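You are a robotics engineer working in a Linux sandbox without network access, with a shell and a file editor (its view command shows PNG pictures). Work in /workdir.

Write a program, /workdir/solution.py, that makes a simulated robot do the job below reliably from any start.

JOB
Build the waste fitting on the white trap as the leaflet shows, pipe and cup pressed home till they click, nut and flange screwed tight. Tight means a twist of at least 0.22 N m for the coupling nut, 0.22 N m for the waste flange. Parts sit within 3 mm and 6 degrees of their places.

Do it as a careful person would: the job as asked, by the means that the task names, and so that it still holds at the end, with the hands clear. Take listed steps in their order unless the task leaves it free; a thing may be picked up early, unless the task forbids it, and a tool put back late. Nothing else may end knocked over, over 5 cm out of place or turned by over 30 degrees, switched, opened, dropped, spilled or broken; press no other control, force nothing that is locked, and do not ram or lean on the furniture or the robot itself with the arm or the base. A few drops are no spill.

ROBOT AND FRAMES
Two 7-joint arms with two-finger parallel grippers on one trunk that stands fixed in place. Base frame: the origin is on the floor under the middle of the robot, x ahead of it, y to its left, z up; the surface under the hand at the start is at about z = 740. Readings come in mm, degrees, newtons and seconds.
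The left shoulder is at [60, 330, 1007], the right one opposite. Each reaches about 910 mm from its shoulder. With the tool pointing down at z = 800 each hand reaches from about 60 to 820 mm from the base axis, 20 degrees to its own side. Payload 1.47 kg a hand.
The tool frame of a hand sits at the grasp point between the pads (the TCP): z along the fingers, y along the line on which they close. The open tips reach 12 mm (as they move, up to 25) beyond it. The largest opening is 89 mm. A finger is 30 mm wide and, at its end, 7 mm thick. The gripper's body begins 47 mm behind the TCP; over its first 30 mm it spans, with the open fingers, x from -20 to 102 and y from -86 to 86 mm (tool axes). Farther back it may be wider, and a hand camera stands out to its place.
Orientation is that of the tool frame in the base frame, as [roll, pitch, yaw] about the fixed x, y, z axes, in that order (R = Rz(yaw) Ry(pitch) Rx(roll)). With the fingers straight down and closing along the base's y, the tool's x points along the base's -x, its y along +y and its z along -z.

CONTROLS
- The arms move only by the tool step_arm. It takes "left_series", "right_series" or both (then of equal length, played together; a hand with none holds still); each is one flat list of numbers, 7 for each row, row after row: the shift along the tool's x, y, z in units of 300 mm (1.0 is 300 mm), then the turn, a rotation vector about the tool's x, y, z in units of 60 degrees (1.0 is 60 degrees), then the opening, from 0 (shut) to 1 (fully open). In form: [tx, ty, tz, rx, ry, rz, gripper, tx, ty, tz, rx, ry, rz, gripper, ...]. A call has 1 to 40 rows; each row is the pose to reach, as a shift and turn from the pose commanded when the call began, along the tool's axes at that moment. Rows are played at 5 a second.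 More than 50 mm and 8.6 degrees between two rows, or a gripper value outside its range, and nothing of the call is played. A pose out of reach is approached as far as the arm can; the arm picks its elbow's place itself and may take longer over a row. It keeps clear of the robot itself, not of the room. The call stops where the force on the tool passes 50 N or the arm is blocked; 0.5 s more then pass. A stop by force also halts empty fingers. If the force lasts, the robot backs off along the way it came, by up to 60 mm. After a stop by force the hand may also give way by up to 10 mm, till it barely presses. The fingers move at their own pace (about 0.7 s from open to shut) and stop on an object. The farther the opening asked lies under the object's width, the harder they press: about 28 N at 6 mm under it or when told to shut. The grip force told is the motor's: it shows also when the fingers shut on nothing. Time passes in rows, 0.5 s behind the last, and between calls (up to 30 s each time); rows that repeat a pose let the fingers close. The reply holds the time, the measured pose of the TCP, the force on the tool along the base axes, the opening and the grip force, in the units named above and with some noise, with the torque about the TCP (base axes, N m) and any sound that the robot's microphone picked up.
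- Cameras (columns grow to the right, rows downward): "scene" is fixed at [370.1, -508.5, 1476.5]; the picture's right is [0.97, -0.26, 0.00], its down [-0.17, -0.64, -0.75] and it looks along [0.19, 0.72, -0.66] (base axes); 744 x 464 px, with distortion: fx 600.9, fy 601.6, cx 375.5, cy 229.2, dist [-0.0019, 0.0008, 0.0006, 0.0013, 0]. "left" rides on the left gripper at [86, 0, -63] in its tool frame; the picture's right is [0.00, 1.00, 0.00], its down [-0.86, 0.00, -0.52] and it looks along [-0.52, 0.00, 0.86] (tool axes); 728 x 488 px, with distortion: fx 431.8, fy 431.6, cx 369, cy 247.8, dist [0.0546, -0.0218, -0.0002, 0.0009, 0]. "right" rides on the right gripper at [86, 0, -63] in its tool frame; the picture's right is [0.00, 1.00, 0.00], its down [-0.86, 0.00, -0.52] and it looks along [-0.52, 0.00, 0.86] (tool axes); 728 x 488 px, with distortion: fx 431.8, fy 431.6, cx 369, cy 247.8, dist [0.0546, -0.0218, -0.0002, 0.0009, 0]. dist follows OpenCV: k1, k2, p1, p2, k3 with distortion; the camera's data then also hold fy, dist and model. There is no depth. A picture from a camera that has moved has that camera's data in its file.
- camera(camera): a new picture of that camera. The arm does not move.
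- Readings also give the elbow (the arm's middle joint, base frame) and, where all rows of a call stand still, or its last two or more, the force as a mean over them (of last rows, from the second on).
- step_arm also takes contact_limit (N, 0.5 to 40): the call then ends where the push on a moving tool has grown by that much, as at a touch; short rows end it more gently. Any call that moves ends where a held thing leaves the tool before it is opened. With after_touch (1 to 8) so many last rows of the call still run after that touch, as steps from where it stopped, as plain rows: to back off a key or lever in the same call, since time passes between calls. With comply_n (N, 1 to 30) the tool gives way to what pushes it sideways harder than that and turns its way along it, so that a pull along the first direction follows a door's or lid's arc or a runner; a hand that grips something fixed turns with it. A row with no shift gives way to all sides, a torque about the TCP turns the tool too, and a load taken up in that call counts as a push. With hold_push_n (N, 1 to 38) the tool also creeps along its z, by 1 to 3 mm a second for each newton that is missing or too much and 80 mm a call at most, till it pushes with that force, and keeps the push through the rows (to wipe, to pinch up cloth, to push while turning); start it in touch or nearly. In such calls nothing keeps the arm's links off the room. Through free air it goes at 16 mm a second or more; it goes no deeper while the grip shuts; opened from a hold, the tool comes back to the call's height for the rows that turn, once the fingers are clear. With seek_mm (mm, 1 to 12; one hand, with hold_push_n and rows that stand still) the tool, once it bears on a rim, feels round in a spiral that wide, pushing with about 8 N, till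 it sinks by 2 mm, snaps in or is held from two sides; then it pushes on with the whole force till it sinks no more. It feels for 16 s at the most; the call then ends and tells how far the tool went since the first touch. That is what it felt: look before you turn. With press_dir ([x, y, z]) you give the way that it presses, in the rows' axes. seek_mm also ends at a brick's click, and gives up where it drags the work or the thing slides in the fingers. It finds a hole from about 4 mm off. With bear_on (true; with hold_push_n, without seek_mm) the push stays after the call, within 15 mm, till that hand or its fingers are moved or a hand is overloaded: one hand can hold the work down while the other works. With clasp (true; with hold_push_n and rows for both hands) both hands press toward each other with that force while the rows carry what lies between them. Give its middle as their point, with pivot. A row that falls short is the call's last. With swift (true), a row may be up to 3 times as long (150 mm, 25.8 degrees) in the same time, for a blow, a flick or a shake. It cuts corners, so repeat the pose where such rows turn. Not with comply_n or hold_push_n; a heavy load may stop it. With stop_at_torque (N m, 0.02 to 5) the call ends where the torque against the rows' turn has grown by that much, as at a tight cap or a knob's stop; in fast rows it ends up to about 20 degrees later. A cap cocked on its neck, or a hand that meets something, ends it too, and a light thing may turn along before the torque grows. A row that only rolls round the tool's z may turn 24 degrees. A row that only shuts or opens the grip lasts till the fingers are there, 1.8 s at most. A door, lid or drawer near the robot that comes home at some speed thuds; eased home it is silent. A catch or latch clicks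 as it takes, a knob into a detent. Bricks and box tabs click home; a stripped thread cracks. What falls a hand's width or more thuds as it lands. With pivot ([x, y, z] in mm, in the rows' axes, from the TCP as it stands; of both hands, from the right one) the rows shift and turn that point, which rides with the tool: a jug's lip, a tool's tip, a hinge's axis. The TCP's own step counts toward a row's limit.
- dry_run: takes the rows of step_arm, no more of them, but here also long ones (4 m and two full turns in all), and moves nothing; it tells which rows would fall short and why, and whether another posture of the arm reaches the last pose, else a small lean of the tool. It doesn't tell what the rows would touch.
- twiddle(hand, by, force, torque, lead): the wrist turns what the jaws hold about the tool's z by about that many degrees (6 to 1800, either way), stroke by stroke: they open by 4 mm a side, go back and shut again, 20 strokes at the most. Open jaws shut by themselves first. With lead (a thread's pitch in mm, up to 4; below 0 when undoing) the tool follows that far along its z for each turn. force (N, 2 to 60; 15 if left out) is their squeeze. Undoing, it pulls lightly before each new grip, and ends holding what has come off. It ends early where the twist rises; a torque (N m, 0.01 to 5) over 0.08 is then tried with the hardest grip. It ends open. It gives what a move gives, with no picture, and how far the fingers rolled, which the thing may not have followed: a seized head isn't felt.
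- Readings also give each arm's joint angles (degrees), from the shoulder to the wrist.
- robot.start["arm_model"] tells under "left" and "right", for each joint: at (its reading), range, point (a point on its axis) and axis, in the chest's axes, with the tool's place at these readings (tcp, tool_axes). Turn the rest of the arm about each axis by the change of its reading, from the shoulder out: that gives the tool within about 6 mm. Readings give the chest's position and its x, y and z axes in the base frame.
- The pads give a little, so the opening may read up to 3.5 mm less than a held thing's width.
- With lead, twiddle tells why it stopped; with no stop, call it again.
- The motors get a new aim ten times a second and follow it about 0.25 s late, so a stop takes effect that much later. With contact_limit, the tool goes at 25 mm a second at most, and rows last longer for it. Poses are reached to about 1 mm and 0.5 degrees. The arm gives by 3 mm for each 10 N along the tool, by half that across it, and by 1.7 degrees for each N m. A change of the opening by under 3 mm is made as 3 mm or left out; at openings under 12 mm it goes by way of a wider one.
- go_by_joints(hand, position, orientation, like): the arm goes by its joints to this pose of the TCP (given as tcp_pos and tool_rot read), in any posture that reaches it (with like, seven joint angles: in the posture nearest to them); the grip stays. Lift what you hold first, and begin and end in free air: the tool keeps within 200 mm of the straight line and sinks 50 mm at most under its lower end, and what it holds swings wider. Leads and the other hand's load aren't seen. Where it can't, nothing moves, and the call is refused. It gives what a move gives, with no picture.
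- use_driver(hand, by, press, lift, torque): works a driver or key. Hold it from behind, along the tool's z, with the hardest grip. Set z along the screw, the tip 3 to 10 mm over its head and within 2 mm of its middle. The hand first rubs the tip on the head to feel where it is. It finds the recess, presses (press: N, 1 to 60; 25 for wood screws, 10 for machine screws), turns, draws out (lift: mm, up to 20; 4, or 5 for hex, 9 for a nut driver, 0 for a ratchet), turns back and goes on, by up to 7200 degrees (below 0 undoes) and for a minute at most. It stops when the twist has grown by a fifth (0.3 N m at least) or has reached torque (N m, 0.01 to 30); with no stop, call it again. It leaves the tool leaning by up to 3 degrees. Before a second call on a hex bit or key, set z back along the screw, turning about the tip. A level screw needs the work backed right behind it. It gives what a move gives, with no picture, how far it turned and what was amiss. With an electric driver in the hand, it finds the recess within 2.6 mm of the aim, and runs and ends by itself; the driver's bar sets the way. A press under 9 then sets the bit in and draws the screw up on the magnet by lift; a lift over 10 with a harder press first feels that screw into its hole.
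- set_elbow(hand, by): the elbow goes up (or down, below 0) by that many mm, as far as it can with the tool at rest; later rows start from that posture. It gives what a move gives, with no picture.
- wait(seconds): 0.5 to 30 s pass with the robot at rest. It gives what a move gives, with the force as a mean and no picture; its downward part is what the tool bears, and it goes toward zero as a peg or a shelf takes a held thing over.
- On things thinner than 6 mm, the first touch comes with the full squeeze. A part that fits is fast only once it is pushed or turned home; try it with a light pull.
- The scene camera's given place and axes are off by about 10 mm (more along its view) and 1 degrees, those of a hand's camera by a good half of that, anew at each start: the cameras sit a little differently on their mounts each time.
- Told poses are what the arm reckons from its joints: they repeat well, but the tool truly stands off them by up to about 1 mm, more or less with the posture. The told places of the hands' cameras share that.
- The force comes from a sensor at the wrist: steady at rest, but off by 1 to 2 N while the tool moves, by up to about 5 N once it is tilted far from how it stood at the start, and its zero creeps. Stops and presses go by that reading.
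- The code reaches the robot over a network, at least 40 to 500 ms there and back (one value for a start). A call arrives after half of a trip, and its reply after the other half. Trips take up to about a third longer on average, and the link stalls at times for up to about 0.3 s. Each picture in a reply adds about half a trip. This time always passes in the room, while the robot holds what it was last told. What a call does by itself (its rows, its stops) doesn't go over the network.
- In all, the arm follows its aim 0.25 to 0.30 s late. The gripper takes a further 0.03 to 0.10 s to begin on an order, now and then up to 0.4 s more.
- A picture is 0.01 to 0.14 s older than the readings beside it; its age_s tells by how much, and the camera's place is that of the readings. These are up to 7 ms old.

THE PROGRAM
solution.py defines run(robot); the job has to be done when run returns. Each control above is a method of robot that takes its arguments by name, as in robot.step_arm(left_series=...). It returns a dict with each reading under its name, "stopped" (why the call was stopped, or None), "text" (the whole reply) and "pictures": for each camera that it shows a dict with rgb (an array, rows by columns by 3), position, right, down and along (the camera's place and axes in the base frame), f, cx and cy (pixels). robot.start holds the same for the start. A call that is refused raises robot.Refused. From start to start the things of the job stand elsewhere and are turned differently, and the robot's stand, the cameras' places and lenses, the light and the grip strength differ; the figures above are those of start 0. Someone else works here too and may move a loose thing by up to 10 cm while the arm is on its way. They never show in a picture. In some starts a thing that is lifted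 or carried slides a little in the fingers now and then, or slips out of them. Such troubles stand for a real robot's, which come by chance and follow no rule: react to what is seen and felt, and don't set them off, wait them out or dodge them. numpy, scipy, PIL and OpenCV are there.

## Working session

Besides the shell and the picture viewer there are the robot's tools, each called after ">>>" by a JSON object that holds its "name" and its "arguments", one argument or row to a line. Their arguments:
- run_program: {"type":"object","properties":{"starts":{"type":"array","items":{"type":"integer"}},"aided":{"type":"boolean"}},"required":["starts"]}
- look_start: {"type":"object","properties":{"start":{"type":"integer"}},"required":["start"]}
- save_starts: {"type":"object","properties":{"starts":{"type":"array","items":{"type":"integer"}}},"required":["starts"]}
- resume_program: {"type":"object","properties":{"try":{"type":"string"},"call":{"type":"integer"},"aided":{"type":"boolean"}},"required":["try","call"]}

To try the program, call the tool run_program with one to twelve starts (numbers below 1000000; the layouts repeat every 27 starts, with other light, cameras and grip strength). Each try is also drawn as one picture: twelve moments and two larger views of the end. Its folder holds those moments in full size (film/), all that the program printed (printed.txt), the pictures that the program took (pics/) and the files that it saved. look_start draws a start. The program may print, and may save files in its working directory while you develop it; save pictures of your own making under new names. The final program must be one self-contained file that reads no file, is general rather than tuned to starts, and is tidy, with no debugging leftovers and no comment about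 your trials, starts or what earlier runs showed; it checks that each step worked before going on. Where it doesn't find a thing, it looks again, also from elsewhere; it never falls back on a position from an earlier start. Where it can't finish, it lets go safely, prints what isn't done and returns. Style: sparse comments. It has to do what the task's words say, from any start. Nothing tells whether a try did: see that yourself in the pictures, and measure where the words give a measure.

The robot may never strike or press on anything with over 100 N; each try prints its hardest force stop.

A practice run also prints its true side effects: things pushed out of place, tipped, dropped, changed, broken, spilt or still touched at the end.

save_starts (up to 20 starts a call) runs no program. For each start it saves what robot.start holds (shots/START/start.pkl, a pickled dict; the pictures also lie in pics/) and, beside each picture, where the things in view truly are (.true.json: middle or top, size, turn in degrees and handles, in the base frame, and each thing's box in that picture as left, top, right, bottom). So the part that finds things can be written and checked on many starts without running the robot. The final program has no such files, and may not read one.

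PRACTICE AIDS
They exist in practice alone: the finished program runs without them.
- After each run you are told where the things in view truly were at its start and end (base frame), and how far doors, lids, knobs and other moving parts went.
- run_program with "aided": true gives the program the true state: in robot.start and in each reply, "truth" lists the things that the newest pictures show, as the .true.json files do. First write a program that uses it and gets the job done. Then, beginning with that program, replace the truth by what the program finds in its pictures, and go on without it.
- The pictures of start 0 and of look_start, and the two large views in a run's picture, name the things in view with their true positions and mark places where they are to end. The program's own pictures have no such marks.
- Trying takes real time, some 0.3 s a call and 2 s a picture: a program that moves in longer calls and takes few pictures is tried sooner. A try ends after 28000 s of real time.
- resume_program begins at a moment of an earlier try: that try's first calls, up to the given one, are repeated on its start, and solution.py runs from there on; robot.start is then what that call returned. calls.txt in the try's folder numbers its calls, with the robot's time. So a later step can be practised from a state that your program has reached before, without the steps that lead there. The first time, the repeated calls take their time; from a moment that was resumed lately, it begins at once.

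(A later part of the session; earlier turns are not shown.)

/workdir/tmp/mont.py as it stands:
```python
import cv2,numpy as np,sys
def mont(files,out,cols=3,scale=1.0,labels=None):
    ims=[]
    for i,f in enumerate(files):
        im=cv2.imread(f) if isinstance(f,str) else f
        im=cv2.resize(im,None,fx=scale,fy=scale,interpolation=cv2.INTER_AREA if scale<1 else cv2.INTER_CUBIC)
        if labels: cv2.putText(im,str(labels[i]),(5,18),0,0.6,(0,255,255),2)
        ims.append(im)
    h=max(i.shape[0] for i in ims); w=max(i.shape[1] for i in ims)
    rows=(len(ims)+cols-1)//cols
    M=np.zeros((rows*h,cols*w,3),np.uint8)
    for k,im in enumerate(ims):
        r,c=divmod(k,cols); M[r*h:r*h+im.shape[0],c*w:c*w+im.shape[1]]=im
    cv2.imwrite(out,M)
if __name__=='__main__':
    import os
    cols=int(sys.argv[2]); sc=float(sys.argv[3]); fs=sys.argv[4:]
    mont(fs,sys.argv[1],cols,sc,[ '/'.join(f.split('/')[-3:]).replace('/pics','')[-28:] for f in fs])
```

```bash
cd /workdir && cat src/d_hand.py src/e_plan.py
```

```text
# ---------------------------------------------------------------- arms

class Chain:
    """An arm's kinematics."""

    def __init__(self, start, side):
        model = start["arm_model"][side]
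        chest, origin = np.array(start["chest axes"], float).T, np.array(start["chest position"], float)
        self.zero, self.limits = np.array(model["at"], float), np.array(model["range"], float)
        self.points = np.array(model["point"]) @ chest.T + origin
        self.spindles = unit(np.array(model["axis"]) @ chest.T)
        self.crosses = [np.cross(np.eye(3), spindle) for spindle in self.spindles]
        self.place, self.axes = chest @ model["tcp"] + origin, chest @ np.array(model["tool_axes"]).T
        self.shoulder, self.sense = self.points[0], np.sign(self.spindles[0, 2])

    def forward(self, joints):
        rotation, shift, points, spindles = np.eye(3), np.zeros(3), [], []
        for cross, spindle, point, a in zip(self.crosses, self.spindles, self.points, np.radians(joints - self.zero)):
            points.append(rotation @ point + shift)
            spindles.append(rotation @ spindle)
            step = np.eye(3) + np.sin(a) * cross + (1 - np.cos(a)) * cross @ cross
            rotation, shift = rotation @ step, shift + rotation @ (point - step @ point)
        return rotation @ self.place + shift, rotation @ self.axes, np.array(points), np.array(spindles)

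    def azimuth(self, place):
        return bearing(place - self.shoulder)

    def solve(self, place, axes):
        """Joint angles with the elbow up that reach the pose well inside all limits, or None."""
        azimuth = self.azimuth(place - 200 * axes[:, 2])
        twist = wrap(attitude_of(axes)[0] - azimuth)
        joints = np.array([self.sense * azimuth, 25, 0, 95, 0, 60, -self.sense * twist])
        ease = np.array([1, 1, 0.2, 1, 1, 1, 1])
        low, high = self.limits[:, 0] + [12, 10, 10, 33, 10, 10, 12], self.limits[:, 1] - 12
        for _ in range(30):
            reached, rotation, points, spindles = self.forward(joints)
            error = np.r_[(place - reached) / 300, np.radians(turn_of(axes @ rotation.T))]
            if np.linalg.norm(error) < 2e-3:
                return joints
            rates = np.r_[np.cross(spindles, reached - points).T / 300, spindles.T]
            step = ease * (rates.T @ np.linalg.solve(rates * ease @ rates.T + 1e-3 * np.eye(6), error))
            joints = np.clip(joints + np.degrees(step) * min(1, 0.5 / np.abs(step).max()), low, high)
        return None

    def within_reach(self, place, axes):
        """The pose, drawn in or out from the shoulder as far as it takes to be reached."""
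        inward = -heading(self.azimuth(place))
        for pull in sorted(range(-150, 300, 15), key=abs):
            if self.solve(place + pull * inward, axes) is not None:
                return place + pull * inward, axes
        raise Trouble("a pose is out of reach")


def box_points(*spans):
    lines = [np.linspace(low, high, 2 + int((high - low) // 16)) for low, high in spans]
    points = np.array(list(product(*lines)))
    return points[((points == points.min(0)) | (points == points.max(0))).any(1)]


HOUSING = np.vstack([box_points((20, 104), (-25, 25), (-95, -47)), box_points((-40, 42), (-50, 50), (-290, -77)),
                     box_points((-72, -40), (-30, 30), (-175, -105)), box_points((-20, 20), (-45, 45), (-77, -47))])


def hand_points(opening):
    """Points on the outside of the hand, in the tool frame."""
    steps = ((0, 7), (10, 8), (21, 14), (33, 16), (44, 26), (56, 40), (75, 42), (95, 42))
    fingers = [(x, side * (opening / 2 + out), tip_reach(opening) - back)
               for back, thick in steps for out in (0, thick) for x in (-15, -7, 0, 7, 15) for side in (1, -1)]
    return np.vstack([fingers, HOUSING])


class Hand:
    """One arm with its gripper and camera."""

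    def __init__(self, robot, side):
        self.robot, self.side = robot, side
        self.chain = Chain(robot.start, side)
        self.home = np.array([400.0, 420.0 * np.sign(self.chain.shoulder[1]), 1020.0]), attitude(0)
        self.mount = np.zeros(6)
        self.trap = None
        self.asked = FULL_OPENING
        self.held = self.taken = None
        self.sounds = ""
        self.note(robot.start)

    def note(self, reply):
        self.place = np.array(reply[self.side + "_tcp_pos"], float)
        self.axes = Rotation.from_euler("xyz", reply[self.side + "_tool_rot"], degrees=True).as_matrix()
        self.opening = float(reply[self.side + "_grip_width"])
        self.force = np.array(reply[self.side + "_contact_force"], float)
        self.joints = np.array(reply[self.side + "_joint angles"], float)
        self.sounds += str(reply.get("heard") or "")
        self.stopped = reply.get("stopped") or ""
        if self.held is not None and self.opening < 4:
            self.held = None
            raise Trouble("it slipped out of the fingers")
        return reply

    @property
    def load(self):
        return self.held.out_of(self.place, self.axes)

    @property
    def tips(self):
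        return self.place + tip_reach(self.opening) * self.axes[:, 2]

    def level(self, point):
        """The point's height over the table."""
        return point[2] - self.trap.foot[2]

    def near(self, place, axes):
        return np.linalg.norm(self.place - place) < 3 and np.linalg.norm(turn_of(axes @ self.axes.T)) < 2

    def look(self):
        picture = self.robot.camera(camera=self.side)["pictures"][self.side]
        return View(picture, self.mount, (self.place, self.axes, self.opening))

    def play(self, poses, openings=None, **options):
        """Plays poses (place, axes) as the rows of one call."""
        openings, series = openings or [self.asked] * len(poses), []
        for (place, axes), self.asked in zip(poses, openings):
            series += [*((place - self.place) @ self.axes / 300), *(turn_of(self.axes.T @ axes) / 60),
                       np.clip(self.asked / FULL_OPENING, 0, 1)]
        self.note(self.robot.step_arm(**{self.side + "_series": list(map(float, series))}, **options))

    def path(self, start, waypoints, step=35.0):
        """Poses along straight lines; the tool turns the way that the wrist's range allows."""
        def state(place, axes):
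            angles, azimuth = attitude_of(axes), self.chain.azimuth(place - 200 * axes[:, 2])
            return np.r_[place, azimuth + wrap(angles[0] - azimuth), angles[1:]]

        poses, last = [], state(*start)
        for waypoint in waypoints:
            goal = state(*waypoint)
            change = goal - last
            count = int(max(1, np.ceil(np.linalg.norm(change[:3]) / step), np.ceil(np.abs(change[3:]).sum() / 8)))
            between = (last + change * k / count for k in range(1, count + 1))
            poses += [(s[:3], attitude(*s[3:])) for s in between]
            last = goal
        return poses

    def glide(self, *waypoints, step=35.0, **options):
        """Moves through the waypoints; tells whether a touch ended the move."""
        poses = self.path((self.place, self.axes), waypoints, step)
        while poses:
            count = 40
            while count > 20 and max(np.linalg.norm(turn_of(self.axes.T @ a)) for _, a in poses[:count]) > 160:
                count -= 5
            self.play(poses[:count], **options)
            if "left the tool" in self.stopped:
                return self.glide(*waypoints, step=step, **options)
            if self.stopped and "contact_limit" not in options:
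                raise Trouble("the hand met something on its way")
            if self.stopped or np.linalg.norm(self.place - poses[:count][-1][0]) > 12:
                return bool(self.stopped)
            poses = poses[count:]
        return False

    def shift(self, by, step=35.0, **options):
        return self.glide((self.place + by, self.axes), step=step, **options)

    def settle(self, place, axes, point=np.zeros(3), tolerance=0.45):
        """Corrects till the point (tool frame) stands where it would in that pose."""
        for _ in range(6):
            error = self.place + self.axes @ point - place - axes @ point
            askew = np.linalg.norm(turn_of(axes @ self.axes.T)) > 0.8
            if np.hypot(*error[:2]) < tolerance and abs(error[2]) < 0.9 and not askew:
                return
            self.glide((place, axes) if askew else (self.place - 0.8 * error, self.axes))

    def jaws(self, opening):
        self.asked = opening
        self.play([(self.place, self.axes)] * 3)

    def gauge(self, opening):
        """Sets the jaws closely; they stop most exactly after a short way."""
        self.jaws(opening + 5)
        self.jaws(opening)
        for _ in range(3):
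            if abs(self.opening - opening) > 0.45:
                corrected = self.asked + 0.7 * (opening - self.opening)
                self.jaws(opening + 5)
                self.jaws(corrected)

    def push(self, force, rows=8, **options):
        """Pushes straight down with that force, and gives way sideways unless it seeks."""
        self.play([(self.place, self.axes)] * rows, hold_push_n=force, press_dir=(-UP @ self.axes).tolist(),
                  **(options or {"comply_n": 1}))

    def ease_off(self, rise):
        """Takes the push off, and then rises."""
        self.push(1.5, 5)
        self.settle(self.place + rise * UP, self.axes, tolerance=0.8)

    def twisted(self):
        joints = self.chain.solve(self.place, self.axes)
        return joints is None or np.abs(joints - self.joints)[[0, 2]].max() > 28

    def repose(self, place, axes):
        """Goes by the joints into the posture with the elbow up."""
        place, axes = self.chain.within_reach(place, axes)
        angles = Rotation.from_matrix(axes).as_euler("xyz", degrees=True)
        self.note(self.robot.go_by_joints(hand=self.side, position=place.tolist(), orientation=angles.tolist(),
                                          like=self.chain.solve(place, axes).tolist()))


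# ---------------------------------------------------------------- planning

# width: the jaws' reading on the part; grip: where along its axis it is taken; deep: how far the tips pass
# that point; wall: for a ring taken by its wall, how far the TCP stands off its axis.
# meets, rests, home: its foot's height over the table where it meets the stack, where it is let go, and when
# it is seated. press: the opening at which the finger tips bear on its top.
Part = namedtuple("Part", "width grip deep wall meets rests home press")
PARTS = {
    "pipe": Part(31.4, 52, 12, 0, 92.5, 67, 66, 21),
    "seal": Part(11.9, 4, 4, 13.9, 138, 136.5, 92.3, 33.8),
    "nut": Part(49.7, 13, 9, 0, 138, 89.5, 82.5, None),
    "cup": Part(54.3, 38, 15, 0, 138, 124.4, 123, 39),
    "gasket": Part(9.2, 4, 4, 23.3, 168, 166.5, 163, 45),
    "flange": Part(58.3, 24, 13, 0, 172, 158.8, 152, None),
    "plug": Part(39.7, 24, 9, 0, 180, 165, 160, None),
}
HOVER = 60.0
Pose = namedtuple("Pose", "effort hand place axes")


def ready_opening(name):
    return PARTS[name].width + (12 if PARTS[name].wall else 15)


class Planner:
    """Chooses hands and poses that are within reach and clear of everything on the bench."""

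    def __init__(self, bench, hands):
        self.bench, self.hands = bench, hands

    def rate(self, hand, place, axes, opening, but=None, rises=(0, 30, HOVER)):
        """The pose with a measure of how awkward it is, or None if it cannot be taken from above."""
        if np.linalg.norm(place - 240 * axes[:, 2] - hand.chain.shoulder) > 780:
            return None
        points = hand_points(opening) @ axes.T + place
        room = min((HOUSING @ axes[2]).min() + place[2] - self.bench.table,
                   *(self.bench.room(points + rise * UP, but) for rise in rises))
        joints = hand.chain.solve(place, axes) if room > 2.5 else None
        if joints is None or hand.chain.solve(place + HOVER * UP, axes) is None:
            return None
        yaw, lean, _ = attitude_of(axes)
        twist = abs(wrap(yaw - hand.chain.azimuth(place)))
        effort = 2 * abs(lean) + 0.05 * twist + 0.3 * max(0, 60 - joints[3]) + 0.15 * max(0, 22 - room) ** 2
        return Pose(effort, hand, place, axes)

    @staticmethod
    def easiest(poses):
        return sorted(filter(None, poses), key=lambda pose: pose.effort)

    def grasps(self, name, thing, leans):
        part, poses = PARTS[name], []
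        yaws = (bearing(thing.axis), bearing(-thing.axis)) if thing.lying else range(0, 360, 15)
        for yaw, lean, aside in product(yaws, leans, {part.wall, -part.wall}):
            axes = attitude(yaw, lean)
            place = thing.at(part.grip) + aside * axes[:, 1] + (part.deep - tip_reach(part.width)) * axes[:, 2]
            place[2] = max(place[2], thing.lowest + 2.5 - (hand_points(part.width)[:20] @ axes[2]).min())
            poses += [self.rate(hand, place, axes, ready_opening(name), name) for hand in self.hands]
        return self.easiest(poses)

    def settings(self, hand, name, held):
        """The poses in which the hand holds the part upright on the stack."""
        if held.axis[2] > -0.6:
            return []
        turns = [turn(UP * yaw) @ swing(held.axis, UP) for yaw in range(0, 360, 15)]
        foot = hand.trap.at(PARTS[name].rests + 12)
        return self.easiest(self.rate(hand, foot - axes @ held.foot, axes, ready_opening(name), name)
                            for axes in turns)

    def grasp_for_stack(self, name, thing):
        """A grasp from which the same hand can set the part on the stack, or None."""
        leans = (45,) if thing.lying else (0, 9) if PARTS[name].wall else (0, 10, 20)
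        grasps, plans = self.grasps(name, thing, leans), []
        for hand in self.hands:
            tried = set()
            for grasp in (grasp for grasp in grasps if grasp.hand is hand):
                held = thing.into(grasp.place, grasp.axes)
                kind = tuple(np.round(held.foot / 3))
                if kind not in tried:
                    tried.add(kind)
                    plans += [grasp._replace(effort=grasp.effort + setting.effort / 2)
                              for setting in self.settings(hand, name, held)[:1]]
        return next(iter(self.easiest(plans)), None)

    def laying(self, hand, name, held, axes, handy=True):
        """A pose that lays the held part down at a free spot; if handy, where it can be taken for the stack."""
        here = self.bench.loose[name].middle if name in self.bench.loose else hand.place
        spots = [np.array([x, y, self.bench.table]) for x in range(420, 661, 40) for y in range(-320, 361, 40)]
        for spot in sorted(spots, key=lambda spot: np.linalg.norm(spot - here)):
            if self.bench.room(spot[None] + 10 * UP, name) < 66:
                continue
            turns = [turn(UP * yaw) @ axes for yaw in range(0, 360, 20)]
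            laid = [held.out_of(spot, axes).put_on(spot) for axes in turns]
            poses = self.easiest(self.rate(hand, thing.foot - axes @ held.foot, axes, ready_opening(name), name)
                                 for thing, axes in zip(laid, turns))
            for pose in poses[:8 if laid[0].lying else 1]:
                thing = held.out_of(pose.place, pose.axes)
                if not handy or all(self.grasp_for_stack(name, thing.moved(6 * heading(a))) for a in (0, 120, 240)):
                    return pose
        raise Trouble("there is no room to lay it down")

    def over_stack(self, height, opening, preferred, ahead=0):
        """An upright pose with the finger tips at that height of the stack, of the preferred hand if it can."""
        for hand in sorted(self.hands, key=lambda hand: hand is not preferred):
            pose = self.rate(hand, hand.trap.at(height + tip_reach(opening)),
                             attitude(hand.chain.azimuth(hand.trap.foot) + ahead), opening, rises=(HOVER,))
            if pose:
                return pose
        raise Trouble("the stack is out of reach")

    def route(self, hand, place, axes, but):
        """Waypoints that take the hand and its load to the pose, over all that is in the way."""
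        points = hand_points(max(hand.asked, hand.opening))
        if hand.held is not None:
            points = np.vstack([points, hand.held.world(hand.held.shape.points)])

        def room(pose):
            world = points @ pose[1].T + pose[0]
            return min(self.bench.room(world, but), world[:, 2].min() - self.bench.table)

        start, goal = (hand.place, hand.axes), (place, axes)
        needed = min(18, room(start) - 1, room(goal) - 1)
        for level in np.arange(max(hand.place[2], place[2]), 1180, 20):
            first, last = (hand.chain.within_reach(np.r_[end[:2], level], turned) for end, turned in (start, goal))
            across = [hand.chain.within_reach(*pose) for pose in hand.path(first, [last])[2:-1:3]] + [last]
            waypoints = [first, *across, goal]
            if (min(map(room, hand.path(first, across, 12))) >= 18
                    and min(map(room, hand.path(start, waypoints, 12))) >= needed):
                return waypoints
        raise Trouble("there is no free way for the hand")
```

```bash
cd /workdir && cat src/f_job.py
```

```text
# ---------------------------------------------------------------- the job

TIGHT = 0.38
ATTEMPTS = 7
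PIPE_STRADDLE = 32.7


class Job:
    def __init__(self, robot):
        self.robot = robot
        self.hands = [Hand(robot, side) for side in ("left", "right")]
        self.bench = Bench()
        self.planner = Planner(self.bench, self.hands)
        self.upset = set()
        self.active = self.hands[0]

    # ------------------------------------------------------------ moving

    def travel(self, hand, place, axes, but=None):
        for other in self.hands:
            if other is not hand and not other.near(*other.home):
                self.move(other, *other.home)
        self.active = hand
        self.move(hand, place, axes, but)

    def move(self, hand, place, axes, but=None):
        for attempt in range(4):
            if attempt > 1 or hand.twisted():
                high = np.r_[hand.place[:2], max(hand.place[2], self.clear_level(hand))], hand.axes
                hand.glide(hand.chain.within_reach(*high))
                hand.repose(hand.place, hand.axes)
            if attempt and np.linalg.norm(hand.place - place) < 20:
                hand.glide((place, axes))
            else:
                hand.glide(*self.planner.route(hand, place, axes, but))
            if hand.near(place, axes):
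                return
        raise Trouble("the hand does not get to its place")

    def clear_level(self, hand):
        top = max(thing.at(thing.shape.height)[2] for thing in self.bench.fixed())
        return top + (90 if hand.held is None else 130)

    # ------------------------------------------------------------ looking

    def prepare(self):
        """Finds the trap, the leaflet and the parts, and calibrates both cameras on the trap."""
        for hand in self.hands:
            hand.repose(*hand.home)
        views = self.sweep()
        if not (self.bench.find_trap(sum(views, [])) and self.bench.find_leaflet(sum(views, []))):
            views = self.sweep(40, 60)
            if not (self.bench.find_trap(sum(views, [])) and self.bench.find_leaflet(sum(views, []))):
                raise Trouble("the trap or the leaflet's stand is not to be seen")
        for hand, seen in zip(self.hands, views):
            self.calibrate(hand)
            for view in seen:
                view.remount(hand.mount)
        self.bench.table = self.bench.trap.foot[2]
        self.bench.find_leaflet(sum(views, []))
        self.bench.update(sum(views, []))

    def sweep(self, aside=0, higher=0):
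        """Views of the whole table from each hand."""
        views = []
        for hand in self.hands:
            views.append([])
            for x, y, lean in ((450, 330, 22), (640, 330, 31), (640, 70, 31), (450, 70, 22)):
                place = np.array([x, (y + aside) * np.sign(hand.home[0][1]), 1020.0 + higher])
                hand.glide(hand.chain.within_reach(place, attitude(0, lean)))
                views[-1].append(hand.look())
            hand.glide(hand.home)
        return views

    def calibrate(self, hand):
        trap, views = self.bench.trap, []
        for twist, lean, distance in ((-110, 0, 100), (0, 25, 130), (110, 0, 100), (55, 12, 140), (-55, 12, 140)):
            axes = attitude(hand.chain.azimuth(trap.foot) + twist, lean)
            self.travel(hand, *hand.chain.within_reach(trap.at(60) - distance * axes[:, 2], axes))
            views.append(hand.look())
            try:
                hand.mount, hand.trap = calibrate(views, trap)
            except Trouble:
                continue
            self.bench.trap = hand.trap
            return
        raise Trouble("the camera cannot be calibrated on the trap")

    def view_of(self, point, twist=0, distance=170):
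        hand = min(self.hands, key=lambda hand: np.linalg.norm(point - hand.chain.shoulder))
        axes = attitude(hand.chain.azimuth(point) + twist, 22)
        hand.asked = FULL_OPENING
        self.travel(hand, *hand.chain.within_reach(point - distance * axes[:, 2] + 20 * UP, axes))
        return hand.look()

    def search(self, name, near):
        """Looks for a part around the point, and then over the whole table."""
        self.bench.loose.pop(name, None)
        for looks in range(4):
            if looks < 2 and near is not None:
                views = [self.view_of(self.bench.ground(near), twist, 200 + 60 * looks)
                         for twist in ((0,), (70, -70))[looks]]
            elif looks >= 2:
                self.withdraw()
                views = sum(self.sweep(50 * (looks - 2), 50 * (looks - 2)), [])
                self.upset.add(name)
            else:
                continue
            self.bench.update(views, self.upset)
            if name in self.bench.loose:
                return
        raise Trouble("it is not to be found")

    def check_load(self, hand):
        """Finds how the part sits in the fingers now."""
        view, others = hand.look(), self.bench.fixed()
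        slack = [1, 0.5, 1, 0.7, 2, 0.3]
        thing, support = view.fit(hand.load, slack, hand.axes, others)
        tilts = [hand.load.moved(0, turn(hand.axes[:, 1] * tilt)) for tilt in range(-24, 25, 8)]
        shifts = lattice(1, 12, 12, basis=hand.axes[:, [0, 2]])
        slid = max((view.slide(tilted, shifts, others) for tilted in tilts), key=lambda found: found[1])[0]
        slid, slid_support = view.fit(slid, [3, 1, 3, 1.5, 6, 0.3], hand.axes, others)
        if slid_support > support + 0.08:
            thing, support = slid, slid_support
        if support < 0.3:
            raise Trouble("it does not show in the fingers")
        hand.held = thing.into(hand.place, hand.axes)

    def on_stack(self, hand, name):
        """The part as it sits on the stack, seen from above, or None."""
        part = PARTS[name]
        for twist in (0, 70):
            axes = attitude(hand.chain.azimuth(hand.trap.foot) + twist)
            top = max(part.meets, part.rests + SHAPES[name].height)
            hand.asked = FULL_OPENING
            self.travel(hand, *hand.chain.within_reach(hand.trap.at(top + 50), axes))
            view, others = hand.look(), self.bench.fixed()
            middle, span = (part.rests + part.home) / 2, (part.rests - part.home) / 2 + 3
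            thing = Thing(SHAPES[name], hand.trap.at(middle))
            thing = view.slide(thing, lattice(0.7, 1.5, 1.5, span), others)[0]
            thing, support = view.fit(thing, [0.7, 0.7, 2, 3, 3, 0.01], others=others)
            centred = np.hypot(*(thing.middle - hand.trap.foot)[:2]) < 3
            if support > 0.45 and centred and colour_suits(view, name, thing, thing.world(thing.shape.top)):
                return thing
        return None

    # ------------------------------------------------------------ handling

    def take(self, name, grasp):
        hand, part = grasp.hand, PARTS[name]
        thing = self.bench.loose[name]
        wanted = thing.into(grasp.place, grasp.axes)
        hand.asked = ready_opening(name)
        self.travel(hand, grasp.place + HOVER * UP, grasp.axes)
        for rise in (HOVER, 20):
            seen, score = self.bench.sight(hand.look(), name, thing, 8, self.bench.fixed())
            if score < 0.35:
                raise Trouble("it is no longer where it was")
            spin = turn(UP * wrap(bearing(seen.axis) - bearing(thing.axis)) * thing.lying)
            thing = self.bench.loose[name] = thing.moved((seen.middle - thing.middle) * [1, 1, 0], spin)
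            axes = thing.axes @ wanted.axes.T
            place = thing.foot - axes @ wanted.foot
            if rise == HOVER and hand.glide((place + 20 * UP, axes), step=5, contact_limit=5):
                raise Trouble("something is in the way of the fingers")
        hand.settle(place + 14 * UP, axes, tolerance=0.8)
        if hand.glide((place, axes), step=3, contact_limit=4) and hand.place[2] > place[2] + 2:
            raise Trouble("something is in the way of the fingers")
        hand.settle(place, axes, tolerance=0.8)
        hand.jaws(0)
        if abs(hand.opening - part.width) > 2.2:
            raise Trouble("the fingers did not get it")
        held = thing.into(hand.place, hand.axes)
        hand.held = held.moved((wanted.middle - held.middle) * [1 if part.wall else 0, 1, 0])
        hand.taken = hand.axes
        del self.bench.loose[name]
        hand.shift(HOVER * UP, step=15)
        self.check_load(hand)

    def let_go(self, hand, name):
        part, held = PARTS[name], hand.held
        if not part.wall:
            hand.held = None
            hand.jaws(part.width + 14)
            hand.shift(HOVER * UP, step=12)
            return
        # A ring jams on the finger inside it; twisting to and fro as the jaws open frees it.
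        hand.push(9)
        centre, hand.held = hand.load.middle, None
        hand.jaws(part.width + 3.2)
        hand.push(2.5, 5)
        turns = [turn(UP * twist) for twist in (5, 10, 15, 10, 5, 0, -5, -10, -15, -10, -5, 0, 5, 10, 5, 0)]
        hand.play([(centre + rotation @ (hand.place - centre), rotation @ hand.axes) for rotation in turns],
                  [part.width + wider for wider in [3.2] * 4 + [6.4] * 6 + [9.7] * 6])
        hand.shift(24 * UP, step=3)
        hand.jaws(0)
        if hand.opening > part.width - 2:
            hand.held = held
            raise Trouble("it sticks to the finger")
        hand.shift((HOVER - 24) * UP)

    def lay_down(self, hand, name, handy=True):
        pose = self.planner.laying(hand, name, hand.held, hand.taken, handy)
        self.travel(hand, pose.place + HOVER * UP, pose.axes)
        hand.glide((pose.place + 15 * UP, pose.axes), step=5, contact_limit=4)
        hand.shift(-25 * UP, step=2, contact_limit=3)
        laid = hand.load
        self.let_go(hand, name)
        self.bench.loose[name] = laid

    def fetch(self, name):
        """Takes the part so that it can go on the stack, laying it elsewhere first if need be."""
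        for _ in range(4):
            thing = self.bench.loose[name]
            grasp = self.planner.grasp_for_stack(name, thing)
            if grasp:
                self.take(name, grasp)
                return grasp.hand
            grasps = self.planner.grasps(name, thing, (0, 9, 18, 30))
            if not grasps:
                raise Trouble("no hand can get at it")
            self.take(name, grasps[0])
            self.lay_down(grasps[0].hand, name)
            self.search(name, self.bench.loose[name].middle)
        raise Trouble("it cannot be brought into a handy place")

    def aim(self, hand, height):
        """Holds the part upright over the stack with its foot at that height."""
        axes = swing(hand.load.axis, UP) @ hand.axes
        hand.settle(hand.trap.at(height) - axes @ hand.held.foot, axes, hand.held.foot)

    def set_on(self, hand, name):
        part = PARTS[name]
        poses = self.planner.settings(hand, name, hand.held)
        if not poses:
            raise Trouble("it sits badly in the fingers")
        self.travel(hand, hand.trap.at(part.meets + 25) - poses[0].axes @ hand.held.foot, poses[0].axes)

        def rests():
            return hand.level(hand.load.foot) < part.rests + 2.5

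        for attempt in range(3):
            self.check_load(hand)
            self.aim(hand, part.meets + 10)
            self.check_load(hand)
            self.aim(hand, part.meets + 4)
            hand.shift((part.rests - part.meets - 12) * UP, step=1.5, contact_limit=3)
            if not rests():
                hand.push(6)
                hand.push(1.5, 3)
            if not rests():
                self.check_load(hand)
            if not rests() and attempt:
                hand.push(8, seek_mm=4)
                hand.push(1.5, 3)
            if rests():
                return self.let_go(hand, name)
            hand.shift((hand.trap.at(part.meets + 20) - hand.load.foot) * UP, step=6)
        raise Trouble("it does not go on")

    def bear_on(self, name, height):
        """Sets the finger tips on the top of the part, whose foot is at that height."""
        part, top = PARTS[name], SHAPES[name].height
        pose = self.planner.over_stack(part.rests + top + 6, part.press, self.active)
        hand = pose.hand
        hand.asked = part.press + 5
        self.travel(hand, pose.place + 15 * UP, pose.axes)
        hand.gauge(part.press)
        hand.settle(pose.place, pose.axes, tolerance=0.35)
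        if height < part.rests - 8:
            hand.shift((height - part.rests) * UP, step=2, contact_limit=6)
        hand.shift(-11 * UP, step=1.5, contact_limit=3)
        return hand

    def back_off(self, hand, name):
        hand.push(1.5, 5)
        hand.jaws(PARTS[name].press + 12)
        hand.shift((PARTS[name].rests + SHAPES[name].height + 25 - hand.level(hand.tips)) * UP, step=10)

    def click(self, name, height):
        """Presses the part with growing force till it is heard to click."""
        def clicked():
            return any("snap" in listener.sounds for listener in self.hands)

        hand = self.bear_on(name, height)
        for force in (12, 20, 28, 35, 38, 38):
            if not clicked():
                hand.push(force)
        self.back_off(hand, name)
        if not clicked():
            raise Trouble("it does not click")

    def slide_down(self, name, height):
        """Pushes a ring down to its seat. Below the pipe's rim the fingers straddle the pipe closely."""
        part = PARTS[name]
        hand, seat = self.bear_on(name, height), part.home + SHAPES[name].height + 1.2
        force, opening = 13, part.press
        for _ in range(40):
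            before = hand.level(hand.tips)
            if before < part.meets - 4.5 and opening > PIPE_STRADDLE:
                hand.ease_off(1.5)
                hand.gauge(opening := PIPE_STRADDLE)
            hand.push(force, 4 if opening > PIPE_STRADDLE else 8)
            now = hand.level(hand.tips)
            if now < seat or hand.opening > opening + 2.5 or force > 35:
                break
            if before - now < 0.5 and abs(now - part.meets) < 1.5:
                hand.ease_off(3)
                hand.gauge(opening := opening + 0.6)
                hand.settle(np.r_[hand.trap.foot[:2], hand.place[2]], hand.axes, tolerance=0.3)
            elif before - now < 0.5:
                force += 6
        seated = now < seat and hand.opening < opening + 2.5
        if seated:
            hand.push(force, 4)
        self.back_off(hand, name)
        if not seated:
            raise Trouble("it does not slide home")

    def screw(self, name, height):
        part = PARTS[name]
        pose = self.planner.over_stack(height + part.grip - part.deep + 1, part.width, self.active, 65)
        hand = pose.hand
        hand.asked = ready_opening(name)
        self.travel(hand, pose.place + HOVER * UP, pose.axes)
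        if hand.glide((pose.place, pose.axes), step=5, contact_limit=5):
            raise Trouble("something is in the way of the fingers")
        hand.settle(pose.place, pose.axes)
        hand.note(self.robot.twiddle(hand=hand.side, by=1440, force=20, torque=TIGHT, lead=2.0))
        tight = "rose to the torque" in hand.stopped
        hand.asked = max(hand.opening, ready_opening(name))
        hand.shift(HOVER * UP, step=12)
        if not tight:
            raise Trouble("it does not get tight")

    # ------------------------------------------------------------ the steps

    @property
    def holder(self):
        return next((hand for hand in self.hands if hand.held is not None), None)

    def fit(self, name):
        """Brings the part home from wherever it is now."""
        part = PARTS[name]
        if self.holder or name in self.bench.loose:
            self.set_on(self.holder or self.fetch(name), name)
        seen = self.on_stack(self.active, name)
        if seen is None:
            raise Trouble("it does not sit on the stack")
        if name != "plug":
            fasten = self.slide_down if part.wall else self.click if part.press else self.screw
            fasten(name, self.active.level(seen.foot))
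            seen = self.on_stack(self.active, name)
        if seen is None or self.active.level(seen.foot) > part.home + 2.5:
            raise Trouble("it is not seated")
        self.bench.built[name] = Thing(SHAPES[name], self.bench.trap.at(part.home))

    def recover(self, name, regrasp):
        """Lifts the hand clear and finds out where the part is."""
        hand = self.active
        spot = self.bench.loose[name].middle if name in self.bench.loose else hand.tips
        if hand.held is None and hand.asked == 0:
            hand.jaws(ready_opening(name))
        if hand.place[2] < self.clear_level(hand):
            hand.shift(HOVER / 2 * UP, step=8)
        if hand.held is not None:
            if regrasp or not self.planner.settings(hand, name, hand.held):
                self.lay_down(hand, name)
                self.search(name, self.bench.loose[name].middle)
        elif name in self.bench.loose or self.on_stack(hand, name) is None:
            self.search(name, spot)

    def complete(self, name):
        """Fits the part, with new attempts after any trouble; tells whether it is home."""
        for hand in self.hands:
            hand.sounds = ""
        for attempt in range(ATTEMPTS):
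            try:
                if attempt:
                    self.recover(name, attempt % 2 == 0)
                elif name not in self.bench.loose:
                    self.search(name, None)
                self.fit(name)
                return True
            except (Trouble, self.robot.Refused) as trouble:
                print(f"{name}: {trouble}")
                if name not in self.bench.loose:
                    self.upset.add(name)
        return False

    def withdraw(self):
        for hand in self.hands:
            hand.asked = FULL_OPENING
            if not hand.near(*hand.home):
                self.move(hand, *hand.home)


def run(robot):
    job = Job(robot)
    name = None
    try:
        job.prepare()
        for name in PARTS:
            if not job.complete(name):
                break
        if job.holder:
            job.lay_down(job.holder, name, handy=False)
        job.withdraw()
    except (Trouble, robot.Refused) as trouble:
        print(f"stopped: {trouble}")
    left = [name for name in PARTS if name not in job.bench.built]
    print("not fitted: " + ", ".join(left) if left else "the waste fitting is built")
```

```bash
cd /workdir && cat tmp/x_log.py tmp/build.sh tmp/dev.py tmp/at.py; ls runs | tail -20
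```

```text
# ---- dev logging
np.set_printoptions(precision=1, suppress=True, linewidth=200)
STATE = {'name': None, 'truth': {}, 'clock': 0}
import builtins
LOGF = open('log.txt', 'w')
def log(*a): builtins.print('%4d' % STATE['clock'], *a, file=LOGF, flush=True)
def print(*a): log('!!', *a); builtins.print('%d' % STATE['clock'], *a)
_note = Hand.note
def _loud(self, reply):
    STATE['clock'] = reply['clock']
    extra = [l for l in reply['text'].split('\n') if not l.startswith(('left_', 'right_', 'chest', 'clock', 'left joints', 'right joints')) and 'as much as was asked' not in l]
    if extra and reply['clock'] > 0: log('  >>', [e.split('; the commanded')[0][:200] for e in extra])
    return _note(self, reply)
Hand.note = _loud
def _look(self):
    reply = self.robot.camera(camera=self.side)
    STATE['truth'] = {t['name'].split()[-1]: t for t in reply.get('truth') or []}
    return View(reply['pictures'][self.side], self.mount, (self.place, self.axes, self.opening))
Hand.look = _look
def vs_truth(thing):
    t = STATE['truth'].get(STATE['name'])
    return '' if t is None or thing is None else 'err %s tilt %.0f/%s' % (thing.middle - t['centre'], angle_between(thing.axis, UP), t['tilt'])
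def wrapm(cls, fn, before=None, after=None):
    old = getattr(cls, fn)
    def new(self, *a, **k):
        if before: before(self, *a, **k)
        r = old(self, *a, **k)
        if after: after(self, r, *a, **k)
        return r
    setattr(cls, fn, new)
_fit = View.fit
def _fit2(self, *a, **k):
    r = _fit(self, *a, **k); STATE.setdefault('sup', []).append(round(r[1], 2)); return r
View.fit = _fit2
def tell(h): return '%s %s %s w%.1f F%s' % (h.side[0], h.place, attitude_of(h.axes).round(), h.opening, h.force)
wrapm(Job, 'fit', lambda j, n: (STATE.update(name=n), log('==', n)))
wrapm(Job, 'calibrate', after=lambda j, r, h: log('calib', h.side, h.mount, h.trap.foot))
wrapm(Bench, 'update', after=lambda b, r, *a: log('loose', ' '.join('%s(%d,%d%s)' % (n, *t.middle[:2], '' if t.upright else ',t%.0f b%.0f' % (angle_between(t.axis, UP), bearing(t.axis))) for n, t in b.loose.items())))
wrapm(Job, 'take', lambda j, n, g: log('take', g.hand.side, g.place, attitude_of(g.axes).round(), 'effort %.0f' % g.effort))
wrapm(Job, 'check_load', lambda j, h: STATE.update(was=h.held), lambda j, r, h: log('  load', h.held.middle - STATE['was'].middle, 'turn %.1f' % angle_between(h.held.axis, STATE['was'].axis), STATE['sup'][-2:], 'w', h.opening, vs_truth(h.load)))
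wrapm(Job, 'on_stack', after=lambda j, r, h, n: log('  stack', r and r.foot - h.trap.foot, STATE['sup'][-1], vs_truth(r)))
wrapm(Job, 'let_go', lambda j, h, n: log('  let go', tell(h), h.held and h.load.foot - h.trap.foot))
wrapm(Job, 'lay_down', lambda j, h, n, *a, **k: log('lay down'))
wrapm(Hand, 'push', after=lambda h, r, f, *a, **k: f > 2 and log('  push', f, k or '', 'tips', h.tips - h.trap.foot, 'w', h.opening, h.force))
wrapm(Hand, 'repose', lambda h, *a: STATE['clock'] > 10 and log('  repose', h.joints.round()))

import pickle
def _dump(j, n):
    T = lambda t: t and (t.foot, t.axes)
    pickle.dump(dict(mount=[h.mount for h in j.hands], traps=[T(h.trap) for h in j.hands], trap=T(j.bench.trap), table=j.bench.table, leaflet=j.bench.leaflet,
                     loose={k: T(t) for k, t in j.bench.loose.items()}, built={k: T(t) for k, t in j.bench.built.items()}, active=j.hands.index(j.active)), open('state_%s.pkl' % n, 'wb'))
    log('state', n, 'after call', STATE['calls'])
wrapm(Job, 'complete', _dump)
def restore(robot, path):
    d = pickle.load(open(path, 'rb')); j = Job(robot)
    for h, m, t in zip(j.hands, d['mount'], d['traps']): h.mount, h.trap = m, Thing(TRAP, *t)
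    j.bench.trap, j.bench.table, j.bench.leaflet = Thing(TRAP, *d['trap']), d['table'], d['leaflet']
    j.bench.loose = {k: Thing(SHAPES[k], *t) for k, t in d['loose'].items()}
    j.bench.built = {k: Thing(SHAPES[k], *t) for k, t in d['built'].items()}
    j.active = j.hands[d['active']]
    return j
STATE['calls'] = 0
def _count(*a, **k): STATE['calls'] += 1
wrapm(Hand, 'look', _count)
wrapm(Hand, 'note', lambda h, r: r is not h.robot.start and _count())
wrapm(Hand, 'gauge', after=lambda h, r, w: log('  gauge', w, '->', h.opening, 'asked %.1f' % h.asked))
#!/bin/bash
cd /workdir; cat src/[a-z]_*.py "$@" > solution.py; python3 -m py_compile solution.py
import sys,glob,time,json,pickle; sys.path.insert(0,'/workdir/tmp')
exec(''.join(open(f).read() for f in sorted(glob.glob('/workdir/src/[a-z]_*.py'))))
from cam0 import load
from mont import mont
np.set_printoptions(precision=2,suppress=True,linewidth=170)
CAM=np.array([[0,1,0],[-.8559,0,-.5172],[-.5172,0,.8559]]).T
def V(f,m=np.zeros(6),w=88.8):
    p=load(f); v=View(p,m)
    if 'scene' not in f:
        R=v.told[1]@CAM.T; v.hand=(v.told[0]-R@[86,0,-63.5],R,w)
    return v
def TR(s):
    T={}
    for f in glob.glob(f'/workdir/shots/{s%27}/pics/*.true.json'):
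        for t in json.load(open(f))['things']:
            if ' ' in t['name']: T[t['name'].split()[1]]=t
    return T
def draw(v,things,others=(),sc=1):
    im=cv2.resize(np.clip(v.image[...,::-1]*1.2,0,255).astype('u1'),None,fx=sc,fy=sc)
    for t in things:
        for p in (v.pixels(t.world(v.outline(t,others)[0]))+.5)*sc-.5: cv2.circle(im,(int(round(p[0])),int(round(p[1]))),0 if sc==1 else 1,(0,255,255),-1)
    return im
"""at.py out cols x0,y0,x1,y1 scale run:time ...  montage of the pictures taken nearest to these times"""
import sys,glob,cv2; sys.path.insert(0,'/workdir/tmp')
from mont import mont
def pic(run,t):
    d=glob.glob('/workdir/runs/'+run)[0]
    fs=[f for f in sorted(glob.glob(d+'/pics/*.png')) if not f.split('/')[-1].startswith('000')]
    calls=[float(l.split()[1]) for l in open(d+'/calls.txt') if 'camera' in l]
    calls=calls[-len(fs):] if len(calls)>len(fs) else calls
    k=min(range(len(calls)),key=lambda k:abs(calls[k]-t)); return fs[k],calls[k]
if __name__=='__main__':
    x0,y0,x1,y1=map(int,sys.argv[3].split(',')); ims=[];lab=[]
    for a in sys.argv[5:]:
        r,t=a.split(':'); f,tt=pic(r,float(t)); ims.append(cv2.imread(f)[y0:y1,x0:x1]); lab.append('%s %.0f %s'%(r[-6:],tt,f.split('/')[-1][:5]))
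    mont(ims,sys.argv[1],int(sys.argv[2]),float(sys.argv[4]),lab)
035_start4
035_start5
036_start1
036_start4
037_start4
038_start4
039_start4
040_start1
041_start4
042_start1
043_start4
044_start4
045_start4
046_start1
047_start0
047_start1
047_start3
047_start4
047_start6
047_start7
```

```bash
cd /workdir && ls runs/047_start0 runs/047_start0/film; grep -n "" runs/047_start0/log.txt | sed -n '150,260p' | cut -c1-260
```

```text
runs/047_start0:
calls.txt
film
film.png
log.txt
pics
printed.txt
solution.py
state_nut.pkl
state_pipe.pkl
state_seal.pkl

runs/047_start0/film:
00_0s.png
01_25s.png
02_48s.png
03_77s.png
04_109s.png
05_141s.png
06_166s.png
07_212s.png
08_265s.png
09_330s.png
10_433s.png
11_524s.png
```

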